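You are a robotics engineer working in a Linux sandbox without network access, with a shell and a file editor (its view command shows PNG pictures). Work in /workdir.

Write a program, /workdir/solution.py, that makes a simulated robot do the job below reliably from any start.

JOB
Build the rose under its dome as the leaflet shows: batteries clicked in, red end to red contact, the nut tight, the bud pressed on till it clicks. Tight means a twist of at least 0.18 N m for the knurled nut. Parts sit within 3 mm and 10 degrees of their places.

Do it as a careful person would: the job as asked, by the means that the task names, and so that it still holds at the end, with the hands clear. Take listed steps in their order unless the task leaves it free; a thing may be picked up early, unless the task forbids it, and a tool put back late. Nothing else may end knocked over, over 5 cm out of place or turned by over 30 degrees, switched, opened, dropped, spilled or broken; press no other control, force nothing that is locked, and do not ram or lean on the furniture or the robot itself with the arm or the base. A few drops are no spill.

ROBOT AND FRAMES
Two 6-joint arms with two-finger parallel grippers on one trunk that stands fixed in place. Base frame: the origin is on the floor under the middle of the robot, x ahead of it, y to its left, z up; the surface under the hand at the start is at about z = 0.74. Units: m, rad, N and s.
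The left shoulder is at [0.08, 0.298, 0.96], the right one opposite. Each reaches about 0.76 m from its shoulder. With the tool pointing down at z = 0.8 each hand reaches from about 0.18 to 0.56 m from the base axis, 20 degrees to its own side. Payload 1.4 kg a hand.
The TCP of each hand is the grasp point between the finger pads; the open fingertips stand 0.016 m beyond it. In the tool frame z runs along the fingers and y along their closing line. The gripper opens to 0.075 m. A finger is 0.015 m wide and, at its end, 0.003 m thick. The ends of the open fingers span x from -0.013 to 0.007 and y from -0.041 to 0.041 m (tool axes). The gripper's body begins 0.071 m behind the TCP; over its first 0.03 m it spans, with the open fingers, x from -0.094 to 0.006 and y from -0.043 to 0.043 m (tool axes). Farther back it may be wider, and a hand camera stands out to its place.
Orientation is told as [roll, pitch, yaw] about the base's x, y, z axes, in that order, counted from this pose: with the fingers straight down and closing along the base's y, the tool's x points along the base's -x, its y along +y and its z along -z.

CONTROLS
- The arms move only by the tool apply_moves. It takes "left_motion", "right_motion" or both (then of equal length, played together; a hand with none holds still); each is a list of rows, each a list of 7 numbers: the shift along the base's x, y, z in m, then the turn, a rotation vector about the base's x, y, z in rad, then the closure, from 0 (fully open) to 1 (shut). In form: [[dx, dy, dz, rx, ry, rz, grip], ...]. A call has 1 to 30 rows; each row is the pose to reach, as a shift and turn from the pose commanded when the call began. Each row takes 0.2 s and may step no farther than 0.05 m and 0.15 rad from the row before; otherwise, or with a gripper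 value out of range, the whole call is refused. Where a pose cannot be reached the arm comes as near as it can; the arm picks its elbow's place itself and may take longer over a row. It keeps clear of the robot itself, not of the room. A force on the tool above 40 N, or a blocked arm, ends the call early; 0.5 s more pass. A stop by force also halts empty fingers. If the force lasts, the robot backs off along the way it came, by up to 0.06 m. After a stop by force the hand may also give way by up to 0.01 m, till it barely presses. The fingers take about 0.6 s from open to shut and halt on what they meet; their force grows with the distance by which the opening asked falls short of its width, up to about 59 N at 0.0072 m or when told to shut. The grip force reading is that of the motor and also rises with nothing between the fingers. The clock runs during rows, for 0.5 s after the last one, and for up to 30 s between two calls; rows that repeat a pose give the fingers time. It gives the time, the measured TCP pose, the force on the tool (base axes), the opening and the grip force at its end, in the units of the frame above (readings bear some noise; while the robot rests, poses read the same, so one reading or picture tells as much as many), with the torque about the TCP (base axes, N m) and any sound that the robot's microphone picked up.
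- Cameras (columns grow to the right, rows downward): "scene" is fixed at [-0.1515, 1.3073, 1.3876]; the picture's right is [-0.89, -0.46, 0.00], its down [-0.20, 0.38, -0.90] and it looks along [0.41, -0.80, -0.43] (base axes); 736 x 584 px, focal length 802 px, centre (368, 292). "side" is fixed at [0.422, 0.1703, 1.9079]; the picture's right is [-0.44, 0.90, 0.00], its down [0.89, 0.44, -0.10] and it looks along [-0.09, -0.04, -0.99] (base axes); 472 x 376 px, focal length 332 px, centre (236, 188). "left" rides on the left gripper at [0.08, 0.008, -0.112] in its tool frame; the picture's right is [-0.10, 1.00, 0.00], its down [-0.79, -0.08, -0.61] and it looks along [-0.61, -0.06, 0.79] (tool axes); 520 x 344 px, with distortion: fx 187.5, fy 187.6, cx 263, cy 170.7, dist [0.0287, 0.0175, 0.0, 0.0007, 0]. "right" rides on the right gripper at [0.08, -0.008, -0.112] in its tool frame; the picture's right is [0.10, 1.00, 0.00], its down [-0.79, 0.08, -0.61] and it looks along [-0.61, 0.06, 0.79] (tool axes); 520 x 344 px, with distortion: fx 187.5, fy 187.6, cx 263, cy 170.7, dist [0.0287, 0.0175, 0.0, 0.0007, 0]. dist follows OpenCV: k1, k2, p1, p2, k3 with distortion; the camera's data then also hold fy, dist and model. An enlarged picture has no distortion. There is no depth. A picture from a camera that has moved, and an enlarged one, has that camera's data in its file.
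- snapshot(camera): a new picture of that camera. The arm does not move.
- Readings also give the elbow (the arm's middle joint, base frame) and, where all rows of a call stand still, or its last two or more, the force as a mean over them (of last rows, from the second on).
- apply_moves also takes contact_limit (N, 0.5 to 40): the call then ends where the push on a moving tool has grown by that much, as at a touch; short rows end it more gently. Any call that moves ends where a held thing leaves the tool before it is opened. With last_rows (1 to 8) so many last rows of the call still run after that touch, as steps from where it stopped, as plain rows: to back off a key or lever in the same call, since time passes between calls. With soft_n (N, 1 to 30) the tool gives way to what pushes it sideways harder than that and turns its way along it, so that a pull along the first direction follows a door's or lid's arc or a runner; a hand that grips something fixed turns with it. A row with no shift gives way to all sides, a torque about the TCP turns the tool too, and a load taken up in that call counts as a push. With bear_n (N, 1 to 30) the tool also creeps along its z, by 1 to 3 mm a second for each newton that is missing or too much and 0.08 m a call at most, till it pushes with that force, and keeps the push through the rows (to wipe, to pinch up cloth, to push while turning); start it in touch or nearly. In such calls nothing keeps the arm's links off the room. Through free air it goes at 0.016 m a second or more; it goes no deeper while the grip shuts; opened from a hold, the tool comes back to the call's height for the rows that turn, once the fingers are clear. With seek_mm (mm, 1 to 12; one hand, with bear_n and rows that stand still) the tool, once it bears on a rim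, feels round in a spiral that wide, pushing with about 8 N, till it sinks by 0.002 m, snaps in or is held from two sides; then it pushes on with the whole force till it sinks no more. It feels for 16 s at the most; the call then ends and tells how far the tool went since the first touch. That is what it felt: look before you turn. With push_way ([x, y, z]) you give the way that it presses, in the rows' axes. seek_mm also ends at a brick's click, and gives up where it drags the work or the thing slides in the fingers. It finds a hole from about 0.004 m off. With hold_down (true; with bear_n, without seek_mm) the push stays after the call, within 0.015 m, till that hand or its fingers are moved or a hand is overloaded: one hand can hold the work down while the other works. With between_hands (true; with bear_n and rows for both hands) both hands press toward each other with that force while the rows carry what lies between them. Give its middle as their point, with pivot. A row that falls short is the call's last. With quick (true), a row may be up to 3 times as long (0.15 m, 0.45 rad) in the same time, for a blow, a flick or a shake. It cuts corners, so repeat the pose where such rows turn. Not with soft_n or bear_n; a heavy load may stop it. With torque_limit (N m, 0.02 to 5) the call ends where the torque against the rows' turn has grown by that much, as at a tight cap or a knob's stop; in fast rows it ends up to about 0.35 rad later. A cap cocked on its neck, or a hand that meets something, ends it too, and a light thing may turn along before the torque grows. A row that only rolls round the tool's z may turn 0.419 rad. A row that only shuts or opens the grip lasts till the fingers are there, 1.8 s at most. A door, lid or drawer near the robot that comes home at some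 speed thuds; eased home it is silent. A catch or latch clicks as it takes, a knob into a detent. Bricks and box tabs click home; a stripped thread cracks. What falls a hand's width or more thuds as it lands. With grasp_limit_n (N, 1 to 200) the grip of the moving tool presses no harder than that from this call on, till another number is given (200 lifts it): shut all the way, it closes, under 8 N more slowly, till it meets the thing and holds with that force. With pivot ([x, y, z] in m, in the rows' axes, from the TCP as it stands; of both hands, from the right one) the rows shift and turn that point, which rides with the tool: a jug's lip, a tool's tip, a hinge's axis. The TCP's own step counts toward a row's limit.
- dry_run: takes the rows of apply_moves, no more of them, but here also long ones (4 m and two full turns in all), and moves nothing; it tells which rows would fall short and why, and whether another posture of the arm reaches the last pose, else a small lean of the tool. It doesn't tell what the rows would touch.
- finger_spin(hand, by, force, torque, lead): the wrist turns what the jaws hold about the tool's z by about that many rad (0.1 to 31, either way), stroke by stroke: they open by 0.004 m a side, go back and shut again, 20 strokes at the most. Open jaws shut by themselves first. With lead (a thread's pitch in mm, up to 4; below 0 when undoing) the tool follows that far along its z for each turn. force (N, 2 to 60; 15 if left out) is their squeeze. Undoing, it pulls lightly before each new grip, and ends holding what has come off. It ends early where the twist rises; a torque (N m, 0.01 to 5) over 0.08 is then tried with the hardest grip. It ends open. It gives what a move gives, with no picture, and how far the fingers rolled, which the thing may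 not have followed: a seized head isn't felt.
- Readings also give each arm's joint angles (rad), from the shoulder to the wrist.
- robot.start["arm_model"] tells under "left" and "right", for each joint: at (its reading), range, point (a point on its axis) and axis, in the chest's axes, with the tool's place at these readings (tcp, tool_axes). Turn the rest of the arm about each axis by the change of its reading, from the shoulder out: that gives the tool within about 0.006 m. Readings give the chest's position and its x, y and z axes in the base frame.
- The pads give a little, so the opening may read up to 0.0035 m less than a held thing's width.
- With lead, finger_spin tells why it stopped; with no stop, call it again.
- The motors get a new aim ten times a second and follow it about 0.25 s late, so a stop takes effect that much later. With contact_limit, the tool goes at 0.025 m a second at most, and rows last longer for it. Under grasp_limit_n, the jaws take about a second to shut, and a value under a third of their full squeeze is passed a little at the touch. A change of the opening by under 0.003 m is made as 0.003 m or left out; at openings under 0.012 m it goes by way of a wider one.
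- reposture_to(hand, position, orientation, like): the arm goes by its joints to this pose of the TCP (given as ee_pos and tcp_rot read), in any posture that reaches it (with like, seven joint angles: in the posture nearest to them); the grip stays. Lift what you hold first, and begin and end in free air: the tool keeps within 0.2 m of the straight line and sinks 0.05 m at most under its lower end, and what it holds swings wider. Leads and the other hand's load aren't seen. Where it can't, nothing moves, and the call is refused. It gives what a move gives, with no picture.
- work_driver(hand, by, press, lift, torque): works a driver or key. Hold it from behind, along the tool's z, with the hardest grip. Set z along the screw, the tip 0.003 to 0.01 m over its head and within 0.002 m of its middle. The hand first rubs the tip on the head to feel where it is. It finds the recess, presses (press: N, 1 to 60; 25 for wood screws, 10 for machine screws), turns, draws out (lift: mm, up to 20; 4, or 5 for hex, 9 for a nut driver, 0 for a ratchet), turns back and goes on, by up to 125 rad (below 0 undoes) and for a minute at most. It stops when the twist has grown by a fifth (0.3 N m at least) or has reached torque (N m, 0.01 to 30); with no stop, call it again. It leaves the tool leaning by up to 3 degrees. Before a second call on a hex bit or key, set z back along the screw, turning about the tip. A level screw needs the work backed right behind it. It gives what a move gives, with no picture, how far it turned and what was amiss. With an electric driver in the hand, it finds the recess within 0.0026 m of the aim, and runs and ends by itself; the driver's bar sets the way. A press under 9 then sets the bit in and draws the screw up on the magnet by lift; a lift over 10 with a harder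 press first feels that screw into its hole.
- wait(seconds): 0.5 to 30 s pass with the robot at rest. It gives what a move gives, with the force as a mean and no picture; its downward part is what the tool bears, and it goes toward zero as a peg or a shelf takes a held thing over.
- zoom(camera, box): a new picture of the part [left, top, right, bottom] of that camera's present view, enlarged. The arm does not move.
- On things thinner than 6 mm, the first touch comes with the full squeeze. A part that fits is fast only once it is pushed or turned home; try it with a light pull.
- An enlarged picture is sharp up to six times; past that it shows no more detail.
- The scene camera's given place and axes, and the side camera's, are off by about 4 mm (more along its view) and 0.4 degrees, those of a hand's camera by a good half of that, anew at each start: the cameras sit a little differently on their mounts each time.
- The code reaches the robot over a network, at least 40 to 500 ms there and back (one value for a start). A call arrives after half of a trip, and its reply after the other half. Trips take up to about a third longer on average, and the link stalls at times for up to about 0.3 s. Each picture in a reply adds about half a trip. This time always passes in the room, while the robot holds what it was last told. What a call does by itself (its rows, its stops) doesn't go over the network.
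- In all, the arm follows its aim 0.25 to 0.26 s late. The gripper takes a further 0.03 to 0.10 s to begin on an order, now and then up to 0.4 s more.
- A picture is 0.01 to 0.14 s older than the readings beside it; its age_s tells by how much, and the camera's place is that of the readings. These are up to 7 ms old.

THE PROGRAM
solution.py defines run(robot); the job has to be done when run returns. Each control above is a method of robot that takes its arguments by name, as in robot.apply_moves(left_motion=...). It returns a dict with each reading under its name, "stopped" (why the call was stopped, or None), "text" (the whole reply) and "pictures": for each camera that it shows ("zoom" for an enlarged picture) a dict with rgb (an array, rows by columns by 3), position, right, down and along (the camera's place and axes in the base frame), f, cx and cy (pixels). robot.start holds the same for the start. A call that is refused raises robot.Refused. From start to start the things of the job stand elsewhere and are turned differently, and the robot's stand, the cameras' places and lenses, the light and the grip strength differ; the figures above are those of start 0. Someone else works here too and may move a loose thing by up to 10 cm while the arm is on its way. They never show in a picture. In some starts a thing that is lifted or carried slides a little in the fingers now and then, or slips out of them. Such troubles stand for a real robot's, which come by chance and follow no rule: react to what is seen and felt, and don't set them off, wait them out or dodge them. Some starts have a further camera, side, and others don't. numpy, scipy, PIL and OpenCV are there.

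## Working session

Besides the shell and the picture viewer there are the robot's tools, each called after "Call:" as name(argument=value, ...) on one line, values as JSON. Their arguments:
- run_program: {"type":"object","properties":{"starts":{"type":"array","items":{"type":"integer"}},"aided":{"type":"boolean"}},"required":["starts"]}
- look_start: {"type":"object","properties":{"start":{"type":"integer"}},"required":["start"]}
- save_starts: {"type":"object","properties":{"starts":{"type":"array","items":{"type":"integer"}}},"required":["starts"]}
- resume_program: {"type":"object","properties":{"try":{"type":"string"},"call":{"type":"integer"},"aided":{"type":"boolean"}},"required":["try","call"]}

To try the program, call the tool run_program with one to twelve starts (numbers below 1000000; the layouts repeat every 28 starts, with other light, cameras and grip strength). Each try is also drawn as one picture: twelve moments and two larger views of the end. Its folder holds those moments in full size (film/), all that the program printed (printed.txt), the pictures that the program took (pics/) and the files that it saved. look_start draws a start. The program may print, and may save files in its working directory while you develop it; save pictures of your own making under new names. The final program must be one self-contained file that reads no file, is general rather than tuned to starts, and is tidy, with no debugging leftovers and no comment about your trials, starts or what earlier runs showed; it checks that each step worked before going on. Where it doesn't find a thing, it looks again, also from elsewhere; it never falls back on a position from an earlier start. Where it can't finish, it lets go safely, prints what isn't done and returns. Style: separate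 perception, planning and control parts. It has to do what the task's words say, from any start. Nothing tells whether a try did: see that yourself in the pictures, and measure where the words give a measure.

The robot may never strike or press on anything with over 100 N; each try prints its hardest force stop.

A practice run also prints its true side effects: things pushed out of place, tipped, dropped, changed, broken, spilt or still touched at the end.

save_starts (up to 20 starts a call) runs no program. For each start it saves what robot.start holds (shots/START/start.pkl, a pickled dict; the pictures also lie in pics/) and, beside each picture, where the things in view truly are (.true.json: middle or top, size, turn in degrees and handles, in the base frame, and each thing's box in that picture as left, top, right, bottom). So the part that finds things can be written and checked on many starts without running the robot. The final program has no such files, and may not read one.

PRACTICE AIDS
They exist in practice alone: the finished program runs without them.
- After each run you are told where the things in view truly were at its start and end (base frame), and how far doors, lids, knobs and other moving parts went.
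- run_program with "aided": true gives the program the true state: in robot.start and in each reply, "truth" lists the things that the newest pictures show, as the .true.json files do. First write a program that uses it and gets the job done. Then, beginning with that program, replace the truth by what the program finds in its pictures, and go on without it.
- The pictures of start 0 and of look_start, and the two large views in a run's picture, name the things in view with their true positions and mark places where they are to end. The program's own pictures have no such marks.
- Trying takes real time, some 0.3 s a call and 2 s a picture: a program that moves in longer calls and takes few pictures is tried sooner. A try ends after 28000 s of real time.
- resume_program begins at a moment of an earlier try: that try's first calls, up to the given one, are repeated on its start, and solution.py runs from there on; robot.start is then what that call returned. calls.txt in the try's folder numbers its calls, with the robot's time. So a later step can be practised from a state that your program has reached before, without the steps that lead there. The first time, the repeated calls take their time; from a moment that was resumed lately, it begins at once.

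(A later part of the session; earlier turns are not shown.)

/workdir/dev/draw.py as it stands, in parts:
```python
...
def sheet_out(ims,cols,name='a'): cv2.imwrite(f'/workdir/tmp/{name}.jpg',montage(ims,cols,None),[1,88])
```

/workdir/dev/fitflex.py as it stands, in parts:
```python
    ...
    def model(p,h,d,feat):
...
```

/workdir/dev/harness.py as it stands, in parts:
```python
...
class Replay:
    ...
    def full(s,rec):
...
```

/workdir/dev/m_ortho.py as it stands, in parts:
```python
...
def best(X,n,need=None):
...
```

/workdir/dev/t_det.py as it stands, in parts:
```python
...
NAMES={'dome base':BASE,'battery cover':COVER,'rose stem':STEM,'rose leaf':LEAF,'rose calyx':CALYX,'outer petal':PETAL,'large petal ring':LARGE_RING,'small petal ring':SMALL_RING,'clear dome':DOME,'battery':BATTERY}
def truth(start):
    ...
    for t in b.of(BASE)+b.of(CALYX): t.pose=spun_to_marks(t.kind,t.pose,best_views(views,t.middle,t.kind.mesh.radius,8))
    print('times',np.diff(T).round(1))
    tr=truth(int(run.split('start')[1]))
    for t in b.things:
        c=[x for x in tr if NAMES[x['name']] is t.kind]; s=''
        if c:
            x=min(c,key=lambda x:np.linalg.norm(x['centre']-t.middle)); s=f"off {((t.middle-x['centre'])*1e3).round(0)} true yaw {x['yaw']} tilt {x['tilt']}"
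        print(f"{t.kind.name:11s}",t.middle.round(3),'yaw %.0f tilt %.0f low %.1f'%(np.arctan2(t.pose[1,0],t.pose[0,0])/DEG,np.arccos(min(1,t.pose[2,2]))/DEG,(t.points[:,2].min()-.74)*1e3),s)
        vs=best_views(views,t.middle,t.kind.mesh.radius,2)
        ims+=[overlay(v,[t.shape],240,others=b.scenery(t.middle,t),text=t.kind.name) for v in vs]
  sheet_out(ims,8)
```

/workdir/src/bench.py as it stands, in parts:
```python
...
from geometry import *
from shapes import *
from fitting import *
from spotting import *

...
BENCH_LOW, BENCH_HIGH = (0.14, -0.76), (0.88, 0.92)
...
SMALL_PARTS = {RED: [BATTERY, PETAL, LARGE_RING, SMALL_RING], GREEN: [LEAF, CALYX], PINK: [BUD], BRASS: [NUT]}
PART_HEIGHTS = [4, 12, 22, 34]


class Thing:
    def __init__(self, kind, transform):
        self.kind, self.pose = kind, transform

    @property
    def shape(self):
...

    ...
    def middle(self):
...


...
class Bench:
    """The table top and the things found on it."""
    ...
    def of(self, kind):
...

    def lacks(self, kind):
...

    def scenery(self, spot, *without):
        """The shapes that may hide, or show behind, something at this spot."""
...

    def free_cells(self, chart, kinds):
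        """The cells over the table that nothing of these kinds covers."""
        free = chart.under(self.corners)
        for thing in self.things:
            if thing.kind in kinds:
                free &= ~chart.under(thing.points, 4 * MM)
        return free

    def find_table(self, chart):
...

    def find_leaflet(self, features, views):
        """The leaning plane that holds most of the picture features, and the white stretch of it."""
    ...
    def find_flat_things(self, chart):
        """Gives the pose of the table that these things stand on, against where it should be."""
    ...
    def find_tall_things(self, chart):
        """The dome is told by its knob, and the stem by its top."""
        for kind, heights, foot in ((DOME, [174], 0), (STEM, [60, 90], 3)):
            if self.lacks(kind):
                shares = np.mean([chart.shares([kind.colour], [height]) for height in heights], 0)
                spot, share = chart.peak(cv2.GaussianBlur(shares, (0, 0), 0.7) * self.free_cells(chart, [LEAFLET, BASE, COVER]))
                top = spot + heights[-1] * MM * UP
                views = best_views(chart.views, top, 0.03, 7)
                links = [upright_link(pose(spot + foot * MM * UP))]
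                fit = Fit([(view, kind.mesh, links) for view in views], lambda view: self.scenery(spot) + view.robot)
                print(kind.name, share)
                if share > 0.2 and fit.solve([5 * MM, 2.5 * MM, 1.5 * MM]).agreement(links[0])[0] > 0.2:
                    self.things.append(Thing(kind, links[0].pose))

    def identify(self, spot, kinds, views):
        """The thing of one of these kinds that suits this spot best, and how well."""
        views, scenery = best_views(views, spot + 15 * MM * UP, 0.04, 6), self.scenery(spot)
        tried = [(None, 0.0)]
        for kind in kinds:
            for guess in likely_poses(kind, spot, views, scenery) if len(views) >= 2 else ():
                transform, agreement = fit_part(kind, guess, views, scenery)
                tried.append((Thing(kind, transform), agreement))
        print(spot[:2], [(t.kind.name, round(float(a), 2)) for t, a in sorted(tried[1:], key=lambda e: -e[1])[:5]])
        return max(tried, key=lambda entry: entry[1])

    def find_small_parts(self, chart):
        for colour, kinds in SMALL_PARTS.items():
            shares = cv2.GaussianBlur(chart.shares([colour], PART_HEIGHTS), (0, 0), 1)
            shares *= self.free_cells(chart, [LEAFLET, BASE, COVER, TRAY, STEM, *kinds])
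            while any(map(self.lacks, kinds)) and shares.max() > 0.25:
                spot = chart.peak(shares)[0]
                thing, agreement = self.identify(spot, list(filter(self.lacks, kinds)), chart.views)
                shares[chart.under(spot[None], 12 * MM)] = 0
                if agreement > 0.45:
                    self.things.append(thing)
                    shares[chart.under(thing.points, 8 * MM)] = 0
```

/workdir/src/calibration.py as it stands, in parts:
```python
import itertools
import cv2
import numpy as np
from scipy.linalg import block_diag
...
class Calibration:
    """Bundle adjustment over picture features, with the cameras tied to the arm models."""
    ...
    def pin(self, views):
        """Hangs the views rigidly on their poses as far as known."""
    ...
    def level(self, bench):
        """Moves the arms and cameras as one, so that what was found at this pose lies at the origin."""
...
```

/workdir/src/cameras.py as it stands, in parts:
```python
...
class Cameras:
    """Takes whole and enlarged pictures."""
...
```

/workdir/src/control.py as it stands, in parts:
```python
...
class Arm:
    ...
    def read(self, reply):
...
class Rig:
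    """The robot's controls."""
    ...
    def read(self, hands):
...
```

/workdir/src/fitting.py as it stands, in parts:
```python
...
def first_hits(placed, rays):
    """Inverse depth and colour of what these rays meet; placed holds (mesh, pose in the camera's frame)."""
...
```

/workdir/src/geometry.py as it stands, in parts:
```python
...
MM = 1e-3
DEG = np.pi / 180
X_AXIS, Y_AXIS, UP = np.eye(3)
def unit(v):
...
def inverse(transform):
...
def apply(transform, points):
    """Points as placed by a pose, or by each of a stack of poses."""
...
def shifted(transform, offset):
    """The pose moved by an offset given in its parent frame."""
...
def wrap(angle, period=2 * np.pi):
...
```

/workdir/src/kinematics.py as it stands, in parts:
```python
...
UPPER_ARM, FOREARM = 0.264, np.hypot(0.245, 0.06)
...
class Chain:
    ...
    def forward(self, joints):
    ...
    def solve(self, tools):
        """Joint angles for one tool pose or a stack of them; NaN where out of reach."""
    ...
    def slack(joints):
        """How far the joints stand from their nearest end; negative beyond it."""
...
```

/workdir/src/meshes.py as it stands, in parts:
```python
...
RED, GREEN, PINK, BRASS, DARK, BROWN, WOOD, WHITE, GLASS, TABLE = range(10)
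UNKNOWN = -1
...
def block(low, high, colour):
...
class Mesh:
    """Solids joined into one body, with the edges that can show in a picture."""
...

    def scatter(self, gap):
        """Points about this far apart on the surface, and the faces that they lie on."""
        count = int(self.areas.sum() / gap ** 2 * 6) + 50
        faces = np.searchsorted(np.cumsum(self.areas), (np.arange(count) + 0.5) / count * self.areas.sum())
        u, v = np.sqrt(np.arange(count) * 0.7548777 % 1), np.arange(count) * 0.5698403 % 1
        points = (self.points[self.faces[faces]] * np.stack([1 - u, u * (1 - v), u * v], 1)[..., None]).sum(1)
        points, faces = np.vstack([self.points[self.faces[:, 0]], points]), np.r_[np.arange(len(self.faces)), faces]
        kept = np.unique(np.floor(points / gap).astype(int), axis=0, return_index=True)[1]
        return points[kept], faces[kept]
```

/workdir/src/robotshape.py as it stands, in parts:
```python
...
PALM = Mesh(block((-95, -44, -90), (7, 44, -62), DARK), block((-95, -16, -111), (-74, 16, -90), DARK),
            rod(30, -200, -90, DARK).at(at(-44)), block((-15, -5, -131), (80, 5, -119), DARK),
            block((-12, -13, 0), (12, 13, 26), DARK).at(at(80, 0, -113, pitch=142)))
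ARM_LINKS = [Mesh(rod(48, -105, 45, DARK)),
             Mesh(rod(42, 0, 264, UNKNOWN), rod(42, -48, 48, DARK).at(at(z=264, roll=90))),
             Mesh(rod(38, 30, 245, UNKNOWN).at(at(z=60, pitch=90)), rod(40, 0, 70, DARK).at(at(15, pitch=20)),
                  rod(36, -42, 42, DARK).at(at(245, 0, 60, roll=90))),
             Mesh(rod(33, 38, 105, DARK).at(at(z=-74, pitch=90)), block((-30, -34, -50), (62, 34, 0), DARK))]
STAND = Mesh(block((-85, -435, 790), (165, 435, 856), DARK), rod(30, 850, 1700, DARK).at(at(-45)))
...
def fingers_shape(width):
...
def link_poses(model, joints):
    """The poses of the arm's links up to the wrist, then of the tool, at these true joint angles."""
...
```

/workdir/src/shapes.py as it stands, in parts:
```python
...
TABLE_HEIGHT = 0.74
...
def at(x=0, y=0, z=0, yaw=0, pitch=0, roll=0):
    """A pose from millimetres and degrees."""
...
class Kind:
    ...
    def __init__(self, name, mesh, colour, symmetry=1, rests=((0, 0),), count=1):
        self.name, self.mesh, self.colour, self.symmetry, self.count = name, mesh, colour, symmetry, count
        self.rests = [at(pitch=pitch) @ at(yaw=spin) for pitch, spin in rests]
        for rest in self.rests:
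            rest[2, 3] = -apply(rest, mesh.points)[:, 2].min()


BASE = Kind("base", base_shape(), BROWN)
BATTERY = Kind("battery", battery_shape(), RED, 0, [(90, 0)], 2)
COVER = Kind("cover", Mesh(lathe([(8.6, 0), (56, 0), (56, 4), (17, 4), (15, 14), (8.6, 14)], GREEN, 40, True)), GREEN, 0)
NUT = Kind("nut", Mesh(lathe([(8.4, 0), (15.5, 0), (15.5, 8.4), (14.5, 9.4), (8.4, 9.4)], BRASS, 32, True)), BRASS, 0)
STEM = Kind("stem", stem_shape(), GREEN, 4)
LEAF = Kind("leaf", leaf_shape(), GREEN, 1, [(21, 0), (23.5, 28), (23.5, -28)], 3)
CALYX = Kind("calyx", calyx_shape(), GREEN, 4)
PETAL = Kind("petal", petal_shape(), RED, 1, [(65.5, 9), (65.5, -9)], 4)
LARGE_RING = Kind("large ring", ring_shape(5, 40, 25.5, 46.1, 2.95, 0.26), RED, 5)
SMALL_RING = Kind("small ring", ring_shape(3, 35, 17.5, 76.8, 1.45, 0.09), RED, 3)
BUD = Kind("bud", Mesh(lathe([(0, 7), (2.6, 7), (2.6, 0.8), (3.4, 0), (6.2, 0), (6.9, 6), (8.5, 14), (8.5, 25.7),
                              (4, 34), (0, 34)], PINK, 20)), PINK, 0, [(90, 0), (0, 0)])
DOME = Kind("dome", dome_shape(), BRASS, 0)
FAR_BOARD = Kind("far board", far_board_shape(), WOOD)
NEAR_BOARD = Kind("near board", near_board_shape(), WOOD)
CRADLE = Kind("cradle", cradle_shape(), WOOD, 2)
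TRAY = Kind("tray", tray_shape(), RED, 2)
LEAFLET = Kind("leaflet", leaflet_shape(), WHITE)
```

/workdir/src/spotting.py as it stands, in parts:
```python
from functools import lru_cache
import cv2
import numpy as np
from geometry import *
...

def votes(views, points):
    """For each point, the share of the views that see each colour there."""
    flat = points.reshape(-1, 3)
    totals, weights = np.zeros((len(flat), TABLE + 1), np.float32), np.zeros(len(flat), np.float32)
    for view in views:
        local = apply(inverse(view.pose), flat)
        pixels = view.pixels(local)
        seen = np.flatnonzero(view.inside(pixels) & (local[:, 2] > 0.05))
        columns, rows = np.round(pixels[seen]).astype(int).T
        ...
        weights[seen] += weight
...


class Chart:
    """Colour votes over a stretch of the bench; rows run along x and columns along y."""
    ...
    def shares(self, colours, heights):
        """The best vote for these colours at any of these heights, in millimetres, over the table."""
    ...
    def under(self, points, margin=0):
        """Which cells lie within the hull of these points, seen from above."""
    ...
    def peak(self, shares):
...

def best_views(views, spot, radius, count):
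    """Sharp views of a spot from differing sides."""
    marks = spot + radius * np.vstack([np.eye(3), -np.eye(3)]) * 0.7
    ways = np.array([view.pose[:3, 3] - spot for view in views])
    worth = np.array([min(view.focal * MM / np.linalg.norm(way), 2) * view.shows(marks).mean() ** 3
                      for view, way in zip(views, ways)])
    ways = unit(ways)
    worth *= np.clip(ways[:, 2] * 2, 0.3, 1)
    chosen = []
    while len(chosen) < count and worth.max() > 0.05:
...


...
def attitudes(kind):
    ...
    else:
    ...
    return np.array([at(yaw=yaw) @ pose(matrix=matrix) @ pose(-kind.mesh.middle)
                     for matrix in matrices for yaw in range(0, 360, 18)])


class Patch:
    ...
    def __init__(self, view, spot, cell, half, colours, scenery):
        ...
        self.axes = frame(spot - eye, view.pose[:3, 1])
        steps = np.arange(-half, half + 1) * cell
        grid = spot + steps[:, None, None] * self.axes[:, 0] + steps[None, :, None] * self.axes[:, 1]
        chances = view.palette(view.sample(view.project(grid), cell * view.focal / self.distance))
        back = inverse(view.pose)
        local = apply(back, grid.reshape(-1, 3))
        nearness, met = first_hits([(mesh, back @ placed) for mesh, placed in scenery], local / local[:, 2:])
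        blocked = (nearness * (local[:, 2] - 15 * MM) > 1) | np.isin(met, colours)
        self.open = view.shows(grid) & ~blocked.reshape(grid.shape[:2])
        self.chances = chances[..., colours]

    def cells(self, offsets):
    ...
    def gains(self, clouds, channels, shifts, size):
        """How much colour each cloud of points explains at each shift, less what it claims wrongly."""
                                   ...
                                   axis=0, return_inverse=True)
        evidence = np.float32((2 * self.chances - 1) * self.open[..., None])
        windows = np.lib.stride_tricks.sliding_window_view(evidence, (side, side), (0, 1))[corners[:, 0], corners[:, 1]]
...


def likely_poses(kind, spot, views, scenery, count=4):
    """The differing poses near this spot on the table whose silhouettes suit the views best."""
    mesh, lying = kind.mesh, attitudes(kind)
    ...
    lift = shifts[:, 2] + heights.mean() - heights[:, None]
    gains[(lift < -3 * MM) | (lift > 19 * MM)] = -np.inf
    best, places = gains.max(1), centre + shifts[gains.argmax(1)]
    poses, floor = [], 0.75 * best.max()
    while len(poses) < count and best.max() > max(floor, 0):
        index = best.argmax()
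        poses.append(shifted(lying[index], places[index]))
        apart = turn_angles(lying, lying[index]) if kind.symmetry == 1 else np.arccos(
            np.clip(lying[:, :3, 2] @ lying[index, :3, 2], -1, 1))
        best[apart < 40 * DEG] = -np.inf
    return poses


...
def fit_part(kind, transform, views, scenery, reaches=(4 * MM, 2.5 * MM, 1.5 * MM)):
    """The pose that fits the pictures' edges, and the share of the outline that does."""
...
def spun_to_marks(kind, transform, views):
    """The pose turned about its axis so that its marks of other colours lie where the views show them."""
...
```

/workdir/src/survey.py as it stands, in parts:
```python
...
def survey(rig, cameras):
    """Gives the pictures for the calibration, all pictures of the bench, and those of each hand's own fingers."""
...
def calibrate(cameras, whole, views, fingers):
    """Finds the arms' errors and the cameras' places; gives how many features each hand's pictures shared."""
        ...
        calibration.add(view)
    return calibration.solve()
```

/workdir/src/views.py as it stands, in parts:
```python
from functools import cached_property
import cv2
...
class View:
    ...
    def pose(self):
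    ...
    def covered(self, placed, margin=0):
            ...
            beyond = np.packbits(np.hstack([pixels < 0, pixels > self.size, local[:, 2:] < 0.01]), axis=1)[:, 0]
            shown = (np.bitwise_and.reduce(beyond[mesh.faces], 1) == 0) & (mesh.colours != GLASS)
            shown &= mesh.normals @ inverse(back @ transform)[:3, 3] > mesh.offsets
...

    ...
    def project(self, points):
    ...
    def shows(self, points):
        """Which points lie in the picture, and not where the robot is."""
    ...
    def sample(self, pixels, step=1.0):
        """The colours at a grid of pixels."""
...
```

View /workdir/tmp/a.jpg

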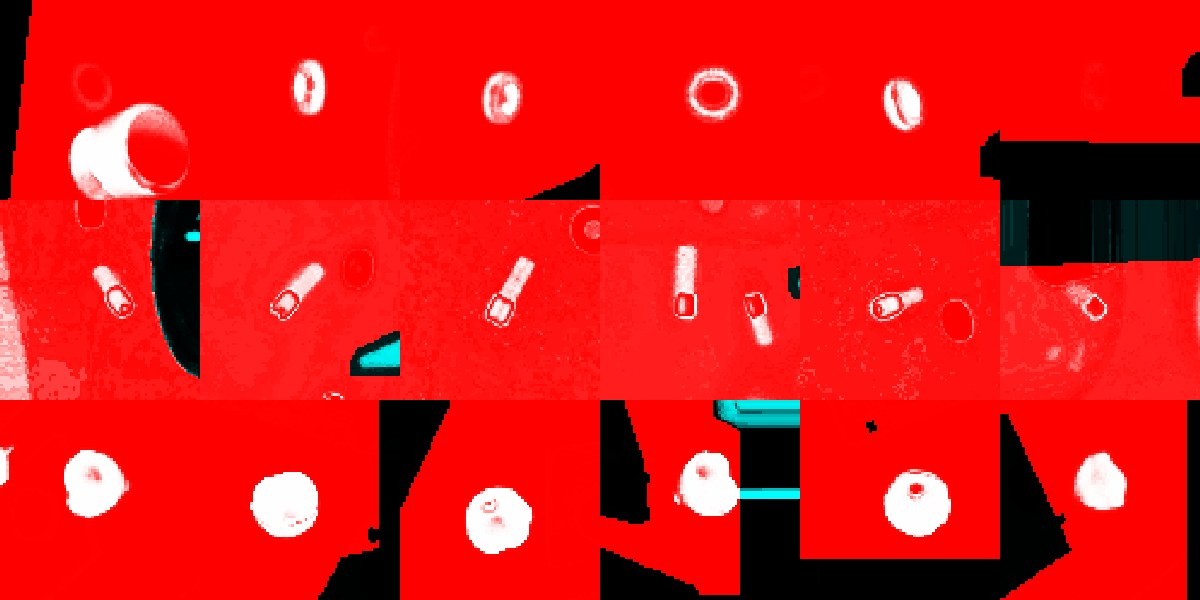

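```bash
cd /workdir; export OMP_NUM_THREADS=1; python - <<'E'
def sub(f,*pairs):
    s=open(f).read()
    for a,b in zip(pairs[::2],pairs[1::2]):
        assert a in s,(f,a)
        s=s.replace(a,b)
    open(f,'w').write(s)
open('dev/ed.py','w').write('''def sub(f,*pairs):
    f='/workdir/'+f; s=open(f).read()
    for a,b in zip(pairs[::2],pairs[1::2]):
        assert s.count(a)>=1,(f,a)
        s=s.replace(a,b)
    open(f,'w').write(s)
def cut(f,a,b,new=''):
    """replace from a up to (not including) b"""
    f='/workdir/'+f; s=open(f).read(); i=s.index(a); j=s.index(b,i+1) if b else len(s); open(f,'w').write(s[:i]+new+s[j:])
''')
sub('src/fitting.py',"shown = (np.bitwise_and.reduce(beyond[mesh.faces], 1) == 0) & (mesh.colours != GLASS)","shown = np.bitwise_and.reduce(beyond[mesh.faces], 1) == 0")
sub('src/views.py',"shown = (np.bitwise_and.reduce(beyond[mesh.faces], 1) == 0) & (mesh.colours != GLASS)","shown = np.bitwise_and.reduce(beyond[mesh.faces], 1) == 0")
sub('src/meshes.py','''    def scatter(self, gap):''','''    @lru_cache(256)
    def scatter(self, gap):''',"from functools import cached_property","from functools import lru_cache")
sub('src/spotting.py','''def best_views(views, spot, radius, count):
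    """Sharp views of a spot from differing sides."""
    marks = spot + radius * np.vstack([np.eye(3), -np.eye(3)]) * 0.7
    ways = np.array([view.pose[:3, 3] - spot for view in views])
    worth = np.array([min(view.focal * MM / np.linalg.norm(way), 2) * view.shows(marks).mean() ** 3
                      for view, way in zip(views, ways)])
    ways = unit(ways)
    worth *= np.clip(ways[:, 2] * 2, 0.3, 1)
''','''def meets(view, points, scenery, depth=15 * MM):
    """Which points have some of the scenery this far or more before them, and the colour met on each line of sight."""
    back = inverse(view.pose)
    local = apply(back, points)
    nearness, colours = first_hits([(mesh, back @ placed) for mesh, placed in scenery], local / local[:, 2:])
    return nearness * (local[:, 2] - depth) > 1, colours


def best_views(views, spot, radius, count, scenery=()):
    """Sharp, clear views of a spot from differing sides."""
    marks = spot + radius * np.array([X_AXIS, -X_AXIS, Y_AXIS, -Y_AXIS, UP / 2, UP * 0]) * 0.7
    ways = np.array([view.pose[:3, 3] - spot for view in views])
    worth = np.zeros(len(views))
    for index, view in enumerate(views):
        clear = view.shows(marks)
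        if clear.any():
            clear &= ~meets(view, marks, scenery)[0]
            worth[index] = min(view.focal * MM / np.linalg.norm(ways[index]), 2) * clear.mean() ** 3
    ways = unit(ways)
    worth *= np.clip(ways[:, 2] * 2, 0.3, 1)
''','''        steps = np.arange(-half, half + 1) * cell
        grid = spot + steps[:, None, None] * self.axes[:, 0] + steps[None, :, None] * self.axes[:, 1]
        chances = view.palette(view.sample(view.project(grid), cell * view.focal / self.distance))
        back = inverse(view.pose)
        local = apply(back, grid.reshape(-1, 3))
        nearness, met = first_hits([(mesh, back @ placed) for mesh, placed in scenery], local / local[:, 2:])
        blocked = (nearness * (local[:, 2] - 15 * MM) > 1) | np.isin(met, colours)
        self.open = view.shows(grid) & ~blocked.reshape(grid.shape[:2])
        self.chances = chances[..., colours]
''','''        side = 2 * half + 1
        steps = np.linspace(-half - 0.25, half + 0.25, 2 * side) * cell
        grid = spot + steps[:, None, None] * self.axes[:, 0] + steps[None, :, None] * self.axes[:, 1]
        chances = view.palette(view.sample(view.project(grid), cell / 2 * view.focal / self.distance))[..., colours]
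        self.chances = chances.reshape(side, 2, side, 2, -1).mean((1, 3))
        blocked, met = meets(view, grid[::4, ::4].reshape(-1, 3), scenery)
        blocked = (blocked | np.isin(met, colours)).reshape(half + 1, half + 1).repeat(2, 0).repeat(2, 1)
        self.open = view.shows(grid[::2, ::2]) & ~blocked[:side, :side]
''',"(2 * self.chances - 1)","(self.chances - 0.3)",
'''    gains[(lift < -3 * MM) | (lift > 19 * MM)] = -np.inf
    best, places''','''    ground = surroundings(scenery, centre, 0.05)
    near = np.linalg.norm((centre + shifts)[:, None, :2] - ground[:, :2], axis=2) < 0.4 * mesh.radius
    props = (near * (ground[:, 2] - TABLE_HEIGHT)).max(1, initial=0)
    gains[(lift < -3 * MM) | (lift > props + 3 * MM)] = -np.inf
    gains[:len(kind.rests) * TURNS] *= 1.08
    best, places''',
"for yaw in range(0, 360, 18)])","for yaw in np.arange(TURNS) * 360 / TURNS])",
'''

def votes(''','''TURNS = 20


def votes(''',
'''def likely_poses(''','''def surroundings(scenery, spot, radius):
    """Points on the scenery's surface near a spot."""
    points = np.vstack([np.zeros((0, 3))] + [apply(placed, mesh.scatter(4 * MM)[0]) for mesh, placed in scenery])
    return points[np.linalg.norm(points - spot, axis=1) < radius]


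def hovering(kind, transform, scenery):
    """How far a part at this pose would hang in the air or sink into the table."""
    points = apply(transform, kind.mesh.scatter(4 * MM)[0])
    ground = surroundings(scenery, points.mean(0), kind.mesh.radius + 0.02)
    gap = np.linalg.norm(points[:, None] - ground, axis=2).min(initial=1) - 1.5 * MM
    lowest = points[:, 2].min() - TABLE_HEIGHT
    return max(min(lowest, gap), -lowest)


def likely_poses(''')
sub('src/bench.py','''        views, scenery = best_views(views, spot + 15 * MM * UP, 0.04, 6), self.scenery(spot)
''','''        scenery = self.scenery(spot)
        views = best_views(views, spot + 15 * MM * UP, 0.04, 6, scenery)
''','''tried.append((Thing(kind, transform), agreement))''','''tried.append((Thing(kind, transform), agreement - 40 * max(0, hovering(kind, transform, scenery) - 2.5 * MM)))''',
'''            shares *= self.free_cells(chart, [LEAFLET, BASE, COVER, TRAY, STEM, *kinds])
''','''            shares *= self.free_cells(chart, [LEAFLET, BASE, COVER, TRAY, STEM, *kinds])
            shares[shares < cv2.dilate(shares, np.ones((5, 5), np.uint8))] = 0
''',"free &= ~chart.under(thing.points, 4 * MM)","free &= ~chart.under(thing.points, 16 * MM if thing.kind is TRAY else 4 * MM)")
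sub('dev/t_det.py',"vs=best_views(views,t.middle,t.kind.mesh.radius,2)","vs=best_views(views,t.middle,t.kind.mesh.radius,2,b.scenery(t.middle,t))",
"    for t in b.things:\n","    off=b.of(BASE)[0].middle-[x for x in tr if x['name']=='dome base'][0]['centre']; off[2]=0; print('gauge',off)\n    for t in b.things:\n","(t.middle-x['centre'])","(t.middle-x['centre']-off)")
E
cd dev; time timeout 500 python t_det.py 011_start0
```

```text
== 011_start0
table [-0.     -0.     -7.1408  2.4826  2.8814  0.0001]
dome 0.8505267
stem 0.6622058
[0.272 0.58 ] [('large ring', 0.86), ('large ring', 0.53), ('large ring', 0.53), ('large ring', 0.48), ('petal', 0.34)]
[0.596 0.484] [('petal', 0.52), ('petal', 0.51), ('petal', 0.5), ('petal', 0.35), ('small ring', 0.31)]
[0.376 0.432] [('petal', 0.88), ('petal', 0.48), ('petal', 0.43), ('petal', 0.42), ('small ring', 0.34)]
[0.564 0.136] [('small ring', 0.79), ('small ring', 0.5), ('small ring', 0.49), ('small ring', 0.46), ('petal', 0.45)]
[0.28  0.064] [('petal', 0.75), ('petal', 0.49), ('petal', 0.48), ('petal', 0.4), ('battery', 0.17)]
[ 0.488 -0.084] [('battery', 0.75)]
[0.572 0.54 ] [('petal', 0.29), ('petal', 0.27), ('petal', 0.2), ('petal', 0.16)]
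[0.356 0.764] []
[0.576 0.56 ] [('petal', 0.55), ('petal', 0.34), ('petal', 0.25), ('petal', 0.22)]
[0.544 0.   ] [('battery', 0.8)]
[0.308 0.5  ] [('calyx', 0.74), ('calyx', 0.68), ('calyx', 0.67), ('calyx', 0.66), ('leaf', 0.32)]
[0.264 0.212] [('leaf', 0.84), ('leaf', 0.5), ('leaf', 0.48)]
[0.216 0.488] [('leaf', 0.87), ('leaf', 0.53), ('leaf', 0.5)]
[0.256 0.372] [('leaf', 0.83), ('leaf', 0.78), ('leaf', 0.5), ('leaf', 0.5)]
[0.576 0.268] [('bud', 0.81), ('bud', 0.73)]
[ 0.576 -0.108] [('nut', 0.86), ('nut', 0.85)]
times [ 0.8  2.7  1.8 17.6]
gauge [-0.0063 -0.0032  0.    ]
leaflet     [0.747 0.126 0.878] yaw 5 tilt 0 low 0.0 
base        [0.429 0.107 0.767] yaw -97 tilt 0 low 0.0 off [0. 0. 0.] true yaw -95.0 tilt 0
cover       [ 0.324 -0.191  0.747] yaw -2 tilt 0 low 0.0 off [-1. -1.  0.] true yaw 110.0 tilt 0
tray        [0.422 0.708 0.752] yaw -1 tilt 0 low 0.2 
near board  [0.305 0.396 0.753] yaw -0 tilt 0 low -0.5 
far board   [0.469 0.394 0.754] yaw 1 tilt 0 low -0.2 
cradle      [ 0.294 -0.029  0.748] yaw -0 tilt 0 low -0.1 
dome        [ 0.504 -0.224  0.832] yaw -14 tilt 0 low 0.5 off [ 0. -1.  1.] true yaw -50.0 tilt 0
stem        [0.439 0.283 0.799] yaw -3 tilt 0 low 3.0 off [ 1.  1. -0.] true yaw -89.0 tilt 0
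large ring  [0.284 0.585 0.761] yaw -115 tilt 1 low 0.7 off [1. 2. 1.] true yaw 100.0 tilt 0
petal       [0.603 0.494 0.743] yaw -113 tilt 68 low -2.6 off [-2.  3. -1.] true yaw -141.0 tilt 66
petal       [0.385 0.443 0.743] yaw -83 tilt 66 low -1.2 off [ 1.  2. -1.] true yaw -83.0 tilt 66
small ring  [0.558 0.136 0.758] yaw -37 tilt 1 low 0.8 off [ 1. -1.  1.] true yaw -157.0 tilt 0
petal       [0.285 0.065 0.744] yaw 88 tilt 67 low -0.2 off [-0. -0.  0.] true yaw 89.0 tilt 66
battery     [ 0.498 -0.089  0.747] yaw 145 tilt 90 low 0.1 off [-1. -1.  0.] true yaw 146.0 tilt 0
petal       [0.609 0.535 0.749] yaw 1 tilt 124 low -2.0 off [-5.  5.  5.] true yaw 78.0 tilt 60
battery     [0.54  0.018 0.747] yaw 107 tilt 90 low -0.2 off [ 0. -1.  0.] true yaw -74.0 tilt 0
calyx       [0.308 0.494 0.761] yaw 72 tilt 0 low 11.0 off [ 1.  2. -0.] true yaw -114.0 tilt 0
leaf        [0.266 0.206 0.745] yaw 106 tilt 24 low -0.1 off [0. 1. 0.] true yaw 107.0 tilt 24
leaf        [0.219 0.493 0.744] yaw -115 tilt 23 low -1.3 off [ 1.  2. -1.] true yaw -115.0 tilt 24
leaf        [0.264 0.376 0.755] yaw -165 tilt 27 low 7.3 off [0. 1. 0.] true yaw -164.0 tilt 28
bud         [0.576 0.27  0.747] yaw 94 tilt 92 low -1.5 
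nut         [ 0.569 -0.101  0.746] yaw 180 tilt 2 low 0.6 
real	0m28.027s
user	0m27.141s
sys	0m1.476s
```

```bash
cd /workdir/dev; export OMP_NUM_THREADS=1; python - <<'E'
from ed import *
sub('src/spotting.py',"def likely_poses(kind, spot, views, scenery, count=4):","def likely_poses(kind, spot, views, scenery):",
'''    poses, floor = [], 0.75 * best.max()
    while len(poses) < count and best.max() > max(floor, 0):
        index = best.argmax()
        poses.append(shifted(lying[index], places[index]))
''','''    floor = max(0.7 * best.max(), 0)
    while best.max() > floor:
        index = best.argmax()
        yield shifted(lying[index], places[index])
''',"best[apart < 40 * DEG] = -np.inf\n    return poses\n","best[apart < 25 * DEG] = -np.inf\n",
"whose silhouettes suit the views best.","whose silhouettes suit the views, the best first.")
cut('src/bench.py','    def identify(','',new='''    def identify(self, spot, kinds, views):
        """The thing of one of these kinds that suits this spot best, or None."""
        scenery = self.scenery(spot)
        views = best_views(views, spot + 15 * MM * UP, 0.04, 6, scenery)
        guesses = {kind: likely_poses(kind, spot, views, scenery) for kind in kinds if len(views) >= 2}
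        tried = []
        for count in (3, 10):
            for kind, poses in guesses.items():
                for guess in itertools.islice(poses, count):
                    transform, agreement = fit_part(kind, guess, views, scenery)
                    agreement -= 40 * max(0, hovering(kind, transform, scenery) - 2.5 * MM)
                    tried.append(Thing(kind, transform, agreement))
            tried.sort(key=lambda thing: -thing.agreement)
            if not tried or tried[0].agreement > SURE:
                break
            guesses = {thing.kind: guesses[thing.kind] for thing in tried[:5]}
        print(spot[:2], [(t.kind.name, round(float(t.agreement), 2)) for t in tried[:5]])
        return tried[0] if tried and tried[0].agreement > 0.42 else None

    def find_small_parts(self, chart):
        for colour, kinds in SMALL_PARTS.items():
            shares = cv2.GaussianBlur(chart.shares([colour], PART_HEIGHTS), (0, 0), 1)
            untried = np.ones(shares.shape, bool)
            while any(map(self.lacks, kinds)):
                rest = shares * self.free_cells(chart, [LEAFLET, BASE, COVER, TRAY, STEM, *kinds])
                spot, share = chart.peak(rest * untried * (cv2.blur(rest, (3, 3)) > 0.75 * rest))
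                if share < 0.3:
                    break
                untried &= ~chart.under(spot[None], 16 * MM)
                thing = self.identify(spot, list(filter(self.lacks, kinds)), chart.views)
                self.things += [thing] if thing else []
            for doubtful in [thing for thing in self.things if thing.kind in kinds and thing.agreement < SURE]:
                self.things.remove(doubtful)
                spot = np.r_[doubtful.middle[:2], TABLE_HEIGHT]
                self.things.append(self.identify(spot, list(filter(self.lacks, kinds)), chart.views) or doubtful)
''')
sub('src/bench.py',"import cv2\n","import itertools\nimport cv2\n","PART_HEIGHTS = [4, 12, 22, 34]\n","PART_HEIGHTS = [4, 12, 22, 34]\nSURE = 0.7\n",
'''    def __init__(self, kind, transform):
        self.kind, self.pose = kind, transform
''','''    """Something on the bench; agreement is the share of its outline that the pictures bore out."""

    def __init__(self, kind, transform, agreement=1.0):
        self.kind, self.pose, self.agreement = kind, transform, agreement
''',"                print(kind.name, share)\n","")
sub('dev/t_det.py',"""        print(f"{t.kind.name:11s}",""","""        bad=t.agreement<.7 or (c and (np.linalg.norm(t.middle-x['centre']-off)>.0045 or (t.kind in(LEAF,PETAL,BASE,CALYX) and (abs(np.arccos(min(1,t.pose[2,2]))/DEG-x['tilt'])>7 or abs(wrap(np.arctan2(t.pose[1,0],t.pose[0,0])/DEG-x['yaw'],360/t.kind.symmetry))>7))))
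        if not bad and not os.environ.get('ALL'): continue
        print(f"{t.kind.name:11s} {t.agreement:.2f}",""","  sheet_out(ims,8)","  if ims: sheet_out(ims,8)",
"print('times',","print('lacks',[k.name for k in (BASE,BATTERY,COVER,NUT,STEM,LEAF,CALYX,PETAL,LARGE_RING,SMALL_RING,BUD,DOME,FAR_BOARD,NEAR_BOARD,CRADLE,TRAY,LEAFLET) if b.lacks(k)],'times',")
E
(timeout 550 python t_det.py 011_start0 011_start1 012_start3 012_start7 > ../tmp/o1.txt 2>&1 &) ; timeout 550 python t_det.py 012_start8 012_start11 012_start14 012_start15 > ../tmp/o2.txt 2>&1; sleep 15; cat ../tmp/o1.txt ../tmp/o2.txt | grep -v "^\[.*\] \[('[a-z ]*', 0\.[789]"
```

```text
== 011_start0
table [-0.     -0.     -7.1408  2.4826  2.8814  0.0001]
[0.304 0.556] [('battery', 0.2)]
[0.364 0.464] []
[0.576 0.508] []
[0.572 0.54 ] []
[0.324 0.56 ] []
[0.576 0.56 ] []
lacks [] times [ 0.9  2.8  1.8 17.6]
gauge [-0.0063 -0.0032  0.    ]
== 011_start1
table [ 0.     -0.     -5.0349 -1.5408  0.1877 -0.    ]
[0.624 0.248] []
[0.588 0.176] []
[0.616 0.316] []
[0.624 0.288] []
[0.568 0.272] []
[0.632 0.044] [('bud', 0.66), ('bud', 0.66), ('bud', 0.65), ('bud', 0.62), ('bud', 0.6)]
[0.6322 0.043 ] [('bud', 0.67), ('bud', 0.64), ('bud', 0.63), ('bud', 0.62), ('bud', 0.61)]
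lacks [] times [ 0.8  2.7  1.8 17.9]
gauge [-0.0009  0.0002  0.    ]
bud         0.67 [0.633 0.044 0.747] yaw -36 tilt 93 low -1.6 
== 012_start3
table [ 0.      0.     -2.1078  1.7339 -0.1342 -0.0002]
[0.752 0.264] []
[0.452 0.444] []
[0.684 0.068] []
[0.68  0.088] []
[0.632 0.232] []
[ 0.324 -0.364] [('battery', 0.68)]
[ 0.3191 -0.3475] [('battery', 0.68)]
lacks [] times [ 0.8  2.7  1.8 14.6]
gauge [-0.0016 -0.0021  0.    ]
battery     0.68 [ 0.319 -0.348  0.747] yaw 107 tilt 90 low 0.1 off [-2. -1.  0.] true yaw -75.0 tilt 0
calyx       0.72 [0.446 0.087 0.761] yaw -135 tilt 0 low 11.7 off [-1.  2.  0.] true yaw -126.0 tilt 0
== 012_start7
table [ 0.     -0.     -1.5035 -1.0037 -1.1145 -0.0001]
[0.404 0.624] []
lacks [] times [ 0.8  2.6  1.8 14.5]
gauge [-0.0016 -0.0046  0.    ]
== 012_start8
table [ 0.     -0.     -5.4291  1.5074  1.0145  0.    ]
[0.7   0.228] [('battery', 0.17)]
[0.692 0.172] []
[0.676 0.14 ] []
[0.708 0.192] []
[0.68 0.24] []
[0.7   0.248] []
[0.648 0.088] []
[0.436 0.12 ] []
[ 0.588 -0.02 ] []
lacks [] times [ 0.8  2.6  1.7 16.2]
gauge [ 0.0012 -0.0013  0.    ]
calyx       0.79 [0.41  0.05  0.771] yaw -84 tilt 179 low 21.2 off [-0.  1. 10.] true yaw -95.0 tilt 0
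== 012_start11
table [-0.     -0.     -1.9138  1.6019 -2.9119  0.0005]
lacks [] times [ 0.8  2.7  1.7 15. ]
gauge [ 0.0023 -0.0071  0.    ]
calyx       0.73 [0.413 0.069 0.752] yaw -48 tilt 36 low -0.2 off [-1.  1. -0.] true yaw -130.0 tilt 35
== 012_start14
table [ 0.     -0.     -4.9391  4.773   0.1343 -0.0008]
[0.472 0.256] [('small ring', 0.66), ('small ring', 0.53), ('small ring', 0.51), ('small ring', 0.48), ('small ring', 0.48)]
[0.66  0.112] []
[0.4732 0.2495] [('small ring', 0.68), ('small ring', 0.57), ('small ring', 0.53), ('small ring', 0.5), ('small ring', 0.48)]
[ 0.296 -0.076] [('calyx', 0.58), ('calyx', 0.57), ('calyx', 0.56), ('calyx', 0.52), ('calyx', 0.5)]
[ 0.2902 -0.0712] [('calyx', 0.59), ('calyx', 0.58), ('calyx', 0.57), ('calyx', 0.56), ('calyx', 0.51)]
[ 0.296 -0.168] [('nut', 0.65), ('nut', 0.64)]
[ 0.2938 -0.1764] [('nut', 0.62), ('nut', 0.58)]
lacks [] times [ 0.8  2.7  1.8 18.3]
gauge [-0.0018  0.0016  0.    ]
small ring  0.68 [0.474 0.25  0.754] yaw 116 tilt 64 low -0.7 off [1. 1. 0.] true yaw 31.0 tilt 64
calyx       0.59 [ 0.29  -0.071  0.752] yaw -20 tilt 38 low -0.6 off [-0.  1. -0.] true yaw -64.0 tilt 35
nut         0.62 [ 0.293 -0.175  0.744] yaw -144 tilt 4 low -1.7 
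== 012_start15
table [ 0.0001  0.     -2.4927  1.1953 -5.1958 -0.    ]
[0.536 0.268] [('large ring', 0.64), ('large ring', 0.55), ('large ring', 0.5), ('large ring', 0.5), ('large ring', 0.47)]
[0.432 0.308] [('petal', 0.6), ('petal', 0.57), ('petal', 0.48), ('petal', 0.46), ('petal', 0.45)]
[ 0.588 -0.128] [('petal', 0.63), ('petal', 0.51), ('petal', 0.49), ('petal', 0.47), ('petal', 0.46)]
[ 0.384 -0.264] [('battery', 0.67)]
[ 0.288 -0.12 ] [('battery', 0.64)]
[0.5295 0.2783] [('large ring', 0.65), ('large ring', 0.56), ('large ring', 0.5), ('large ring', 0.49), ('large ring', 0.49)]
[0.4429 0.3008] [('petal', 0.6), ('petal', 0.46), ('petal', 0.46), ('petal', 0.44), ('petal', 0.44)]
[ 0.5799 -0.1362] [('petal', 0.68), ('petal', 0.53), ('petal', 0.52), ('petal', 0.51), ('petal', 0.51)]
[ 0.3978 -0.2702] [('battery', 0.66)]
[ 0.2954 -0.1338] [('battery', 0.59)]
[0.284 0.064] [('calyx', 0.69), ('calyx', 0.66), ('calyx', 0.64), ('calyx', 0.63), ('calyx', 0.63)]
[0.2837 0.0604] [('calyx', 0.67), ('calyx', 0.66), ('calyx', 0.65), ('calyx', 0.63), ('calyx', 0.62)]
[ 0.32  -0.092] [('bud', 0.66), ('bud', 0.66), ('bud', 0.66), ('bud', 0.63), ('bud', 0.62)]
[ 0.3199 -0.0917] [('bud', 0.67), ('bud', 0.66), ('bud', 0.66), ('bud', 0.62), ('bud', 0.62)]
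lacks [] times [ 0.8  2.6  1.7 23.1]
gauge [ 0.0038 -0.0002  0.    ]
large ring  0.65 [0.531 0.279 0.761] yaw 137 tilt 2 low 0.8 off [2. 3. 1.] true yaw 135.0 tilt 0
petal       0.60 [0.443 0.301 0.742] yaw 152 tilt 68 low -3.2 off [ 1.  3. -2.] true yaw 157.0 tilt 66
petal       0.68 [ 0.579 -0.135  0.742] yaw -6 tilt 66 low -1.9 off [ 0.  1. -2.] true yaw -7.0 tilt 66
battery     0.66 [ 0.398 -0.27   0.756] yaw -18 tilt 91 low 8.3 off [-1. -0.  1.] true yaw 163.0 tilt 0
battery     0.59 [ 0.295 -0.134  0.748] yaw 111 tilt 88 low 0.4 off [-0.  0.  1.] true yaw 112.0 tilt 0
calyx       0.67 [0.285 0.06  0.756] yaw -57 tilt 164 low 2.0 off [0. 1. 6.] true yaw 3.0 tilt 0
bud         0.67 [ 0.32  -0.092  0.749] yaw -47 tilt 84 low 0.6 
```

```bash
cd /workdir/dev; export OMP_NUM_THREADS=1; python - <<'E'
from ed import *
sub('src/bench.py','''                    agreement -= 40 * max(0, hovering(kind, transform, scenery) - 2.5 * MM)
''','''                    agreement -= 40 * max(0, hovering(kind, transform, scenery) - 2.5 * MM)
                    agreement -= 0.04 * min(kind.unrest(transform), 2.5)
''',"SURE = 0.7","SURE = 0.66")
sub('src/shapes.py','''            rest[2, 3] = -apply(rest, mesh.points)[:, 2].min()
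''','''            rest[2, 3] = -apply(rest, mesh.points)[:, 2].min()
        count = symmetry if 0 < symmetry < 5 and symmetry != 3 else 24
        self.turns = np.array([at(yaw=360 * k / count) for k in range(count)])

    def unrest(self, transform):
        """The angle by which a pose leans from the nearest way in which this kind tends to lie."""
        if self.symmetry == 1:
            return min(np.arccos(np.clip(rest[2, :3] @ transform[2, :3], -1, 1)) for rest in self.rests)
        return min(abs(np.arccos(rest[2, 2]) - np.arccos(np.clip(transform[2, 2], -1, 1))) for rest in self.rests)
''')
sub('src/survey.py','''    return calibration.solve()
''','''    return calibration.solve()


def first_look(rig, cameras):
    """Calibrates the robot and finds what is on the bench."""
    whole, views, fingers = survey(rig, cameras)
    calibration, bench = cameras.calibration, Bench()
    calibrate(cameras, whole, views, fingers)
    calibration.pin(views)
    chart = Chart(views, BENCH_LOW, BENCH_HIGH)
    bench.find_table(chart)
    calibration.level(bench.find_flat_things(chart))
    calibration.pin(views)
    chart = Chart(views, BENCH_LOW, BENCH_HIGH)
    bench.find_leaflet(calibration.points, views)
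    bench.find_tall_things(chart)
    bench.find_small_parts(chart)
    for thing in bench.of(BASE) + bench.of(CALYX):
        thing.pose = spun_to_marks(thing.kind, thing.pose, best_views(views, thing.middle, thing.kind.mesh.radius, 8))
    return bench
''',"from shapes import *\n","from shapes import *\nfrom bench import *\n")
sub('src/shapes.py','''        self.name, self.mesh''','''        self.name, self.mesh''','''    def unrest(''','''    def __reduce__(self):  # dev
        return self.name.upper().replace(" ", "_")  # dev

    def unrest(''')
E
cat > ../src/collision.py <<'E'
from functools import lru_cache
import numpy as np
from scipy.spatial import cKDTree
from geometry import *
from kinematics import *
from shapes import *
from robotshape import *

# ----------------------------------------------------------------------------
# PLANNING: clearances and paths. Moving bodies are points with a pad round each.
# ----------------------------------------------------------------------------
FAR = 0.04
OTHER_BENCH = Mesh(block((150, 790, 740), (900, 1100, 830), UNKNOWN))


def padded(mesh, gap, pad):
    points = mesh.scatter(gap)[0]
    return np.column_stack([points, np.full(len(points), pad)])


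def moved(transform, balls):
    points = apply(transform, balls[:, :3])
    return np.concatenate([points, np.broadcast_to(balls[:, 3:], (*points.shape[:-1], 1))], -1)


@lru_cache(256)
def hand_balls(width, fine=True):
    """The gripper at this opening; fine shows the fingertips closely."""
    fingers = padded(fingers_shape(0.004), 7 * MM, 3.5 * MM)
    if fine:
        tips = padded(fingers_shape(0.004), 1.8 * MM, 0.3 * MM)
        fingers = np.vstack([fingers[fingers[:, 2] < -12 * MM], tips[tips[:, 2] > -12 * MM]])
    fingers[:, 1] += np.sign(fingers[:, 1]) * (width - 0.004) / 2
    return np.vstack([fingers, padded(PALM, 14 * MM, 8 * MM)])


LINK_BALLS = [padded(link, 30 * MM, 18 * MM) for link in ARM_LINKS]


def arm_balls(model, joints, width, load=None, fine=True, first=1):
    """The links from the first one on, the gripper and its load, for one posture or a stack of them."""
    poses = link_poses(model, joints)
    hand = hand_balls(round(width, 3), fine)
    groups = [*LINK_BALLS, hand if load is None else np.vstack([hand, load])]
    return np.concatenate([moved(poses[..., index, :, :], groups[index]) for index in range(first, 5)], -2)


def load_balls(kind, in_hand):
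    gap = max(5 * MM, kind.mesh.radius / 8)
    return moved(in_hand, padded(kind.mesh, gap, gap / 2))


def surface(mesh, transform):
    return apply(transform, mesh.scatter(np.clip(np.sqrt(mesh.areas.sum()) / 100, 1.6 * MM, 12 * MM))[0])


class Obstacles:
    """Points to keep clear of, over the table."""

    def __init__(self, clouds):
        self.tree = cKDTree(np.vstack(clouds), balanced_tree=False, compact_nodes=False)

    @classmethod
    def of(cls, shapes, *clouds):
        return cls([surface(*shape) for shape in [*shapes, (STAND, np.eye(4)), (OTHER_BENCH, np.eye(4))]] + list(clouds))

    def room(self, balls, within=FAR):
        """The least clearance of each set of balls, if it is less than within."""
        distances = self.tree.query(balls[..., :3], distance_upper_bound=within + balls[..., 3].max())[0]
        return np.minimum((distances - balls[..., 3]).min(-1), within)


def table_room(balls):
    return (balls[..., 2] - balls[..., 3] * 0.6).min(-1) - TABLE_HEIGHT


def own_room(model, joints, balls):
    """Clearance between these balls of the hand and its own upper arm and shoulder."""
    poses = link_poses(model, joints)
    local = apply(inverse(poses[..., 1, :, :]), balls[..., :3])
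    local[..., 2] -= np.clip(local[..., 2], -0.05, UPPER_ARM)
    return (np.linalg.norm(local, axis=-1) - balls[..., 3]).min(-1) - 0.06


class Router:
    """Finds ways for one arm between postures, in true joint angles."""

    MARGIN = 0.018
    WEIGHTS = np.array([0.6, 0.6, 0.5, 0.25, 0.2, 0.12])

    def __init__(self, model, obstacles, width, load=None):
        self.model, self.obstacles, self.width, self.load = model, obstacles, width, load
        self.random = np.random.default_rng(0)
        self.ends = []

    def room(self, joints):
        balls = arm_balls(self.model, joints, self.width, self.load, fine=False)
        hand = balls[..., sum(map(len, LINK_BALLS[1:])):, :]
        return np.min([self.obstacles.room(balls, self.MARGIN), table_room(balls), own_room(self.model, joints, hand)], 0)

    def clear(self, start, goal):
        """Whether the straight way keeps the margin; near the route's ends, as much of it as they have."""
        postures = np.linspace(start, goal, int(abs(goal - start) @ self.WEIGHTS / 0.025) + 2)
        needed = np.min([np.minimum(room - 2 * MM + 0.2 * abs(postures - end) @ self.WEIGHTS, self.MARGIN - MM)
                         for end, room in self.ends], 0)
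        order = np.argsort(np.arange(len(postures)) % 4, kind="stable")
        return all((self.room(postures[part]) >= needed[part]).all()
                   for part in np.array_split(order, 1 + len(order) // 12))

    def raised(self, joints, height):
        """A posture with the tool about so much higher, drawn in if it has to be."""
        tool = self.model.forward(joints)
        inward = unit((self.model.chain.foot - tool[:3, 3]) * (1, 1, 0))
        postures = self.model.solve(np.array([shifted(tool, height * (UP + inward * share)) for share in (0, 0.3, 0.7, 1.2)]))
        return list(postures[self.model.slack(postures) > 0.02][:1])

    def shortened(self, path):
        short = [0]
        while short[-1] < len(path) - 1:
            short.append(next(index for index in range(len(path) - 1, short[-1], -1)
                              if index == short[-1] + 1 or self.clear(path[short[-1]], path[index])))
        return [path[index] for index in short]

    def explore(self, start, goal):
        """Two random trees grown toward each other."""
        trees = [[[start]], [[goal]]]
        for attempt in range(500):
            aim = self.random.uniform(np.minimum(start, goal) - 0.7, np.maximum(start, goal) + 0.7)
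            if self.model.slack(aim) < 0.05:
                continue
            near, far = (min(tree, key=lambda way: abs(way[-1] - aim) @ self.WEIGHTS)
                         for tree in (trees[attempt % 2], trees[1 - attempt % 2]))
            step = near[-1] + (aim - near[-1]) * min(1, self.random.uniform(0.05, 0.4) / (abs(aim - near[-1]) @ self.WEIGHTS))
            if self.clear(near[-1], step):
                trees[attempt % 2].append(near + [step])
                if self.clear(step, far[-1]):
                    path = near + [step] + far[::-1]
                    return path[::-1] if attempt % 2 else path
        return None

    def route(self, start, goal):
        """The postures to pass after the start, or None."""
        self.ends = [(end, self.room(end)) for end in (start, goal)]
        for height in (0, 0.04, 0.09, 0.16, 0.24):
            path = [start, *(self.raised(start, height) + self.raised(goal, height) if height else []), goal]
            if all(self.clear(a, b) for a, b in zip(path, path[1:])):
                return self.shortened(path)[1:]
        path = self.explore(start, goal)
        return path and self.shortened(path)[1:]
E
cat > layouts.py <<'E'
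"""cache survey results: tmp/lay/N.pkl = (bench, calibration arms, fixed)"""
from t_det import *
os.makedirs('/workdir/tmp/lay',exist_ok=True)
import bench as B
if __name__=='__main__':
  B.print=lambda *a:None
  for run in sys.argv[1:]:
    n=int(run.split('start')[1]); robot=Replay(run); cal=Calibration(); rig=Rig(robot,cal.arms); cams=Cameras(rig,cal); t=time.time(); b=first_look(rig,cams)
    pickle.dump((b,cal.arms,cal.fixed),open(f'/workdir/tmp/lay/{n%28}.pkl','wb'))
    tr=truth(n); off=b.of(BASE)[0].middle-[x for x in tr if x['name']=='dome base'][0]['centre']; off[2]=0
    print(run,'%.0fs'%(time.time()-t),'lacks',[k.name for k in (BASE,BATTERY,COVER,NUT,STEM,LEAF,CALYX,PETAL,LARGE_RING,SMALL_RING,BUD,DOME,FAR_BOARD,NEAR_BOARD,CRADLE,TRAY,LEAFLET) if b.lacks(k)])
    for t in b.things:
        c=[x for x in tr if NAMES[x['name']] is t.kind]; tilt=np.arccos(min(1,t.pose[2,2]))/DEG; yaw=np.arctan2(t.pose[1,0],t.pose[0,0])/DEG
        if c: x=min(c,key=lambda x:np.linalg.norm(x['centre']-t.middle))
        if t.agreement<.55 or (c and (np.linalg.norm(t.middle-x['centre']-off)>.0055 or (t.kind is not BATTERY and abs(tilt-x['tilt'])>8) or (t.kind in(LEAF,PETAL,BASE) and abs(wrap(yaw-x['yaw'],360))>8))):
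            print(f"   {t.kind.name} {t.agreement:.2f}",t.middle.round(3),'yaw %.0f tilt %.0f'%(yaw,tilt),(((t.middle-x['centre']-off)*1e3).round(),x['yaw'],x['tilt']) if c else '')
E
(timeout 550 python layouts.py 011_start0 011_start1 012_start3 012_start7 > ../tmp/o1.txt 2>&1 &) ; timeout 550 python layouts.py 012_start8 012_start11 012_start14 012_start15 > ../tmp/o2.txt 2>&1; sleep 8; cat ../tmp/o1.txt ../tmp/o2.txt
```

```text
011_start0 29s lacks []
011_start1 28s lacks []
012_start3 25s lacks []
012_start7 26s lacks []
012_start8 26s lacks []
012_start11 26s lacks []
012_start14 29s lacks []
012_start15 32s lacks []
```

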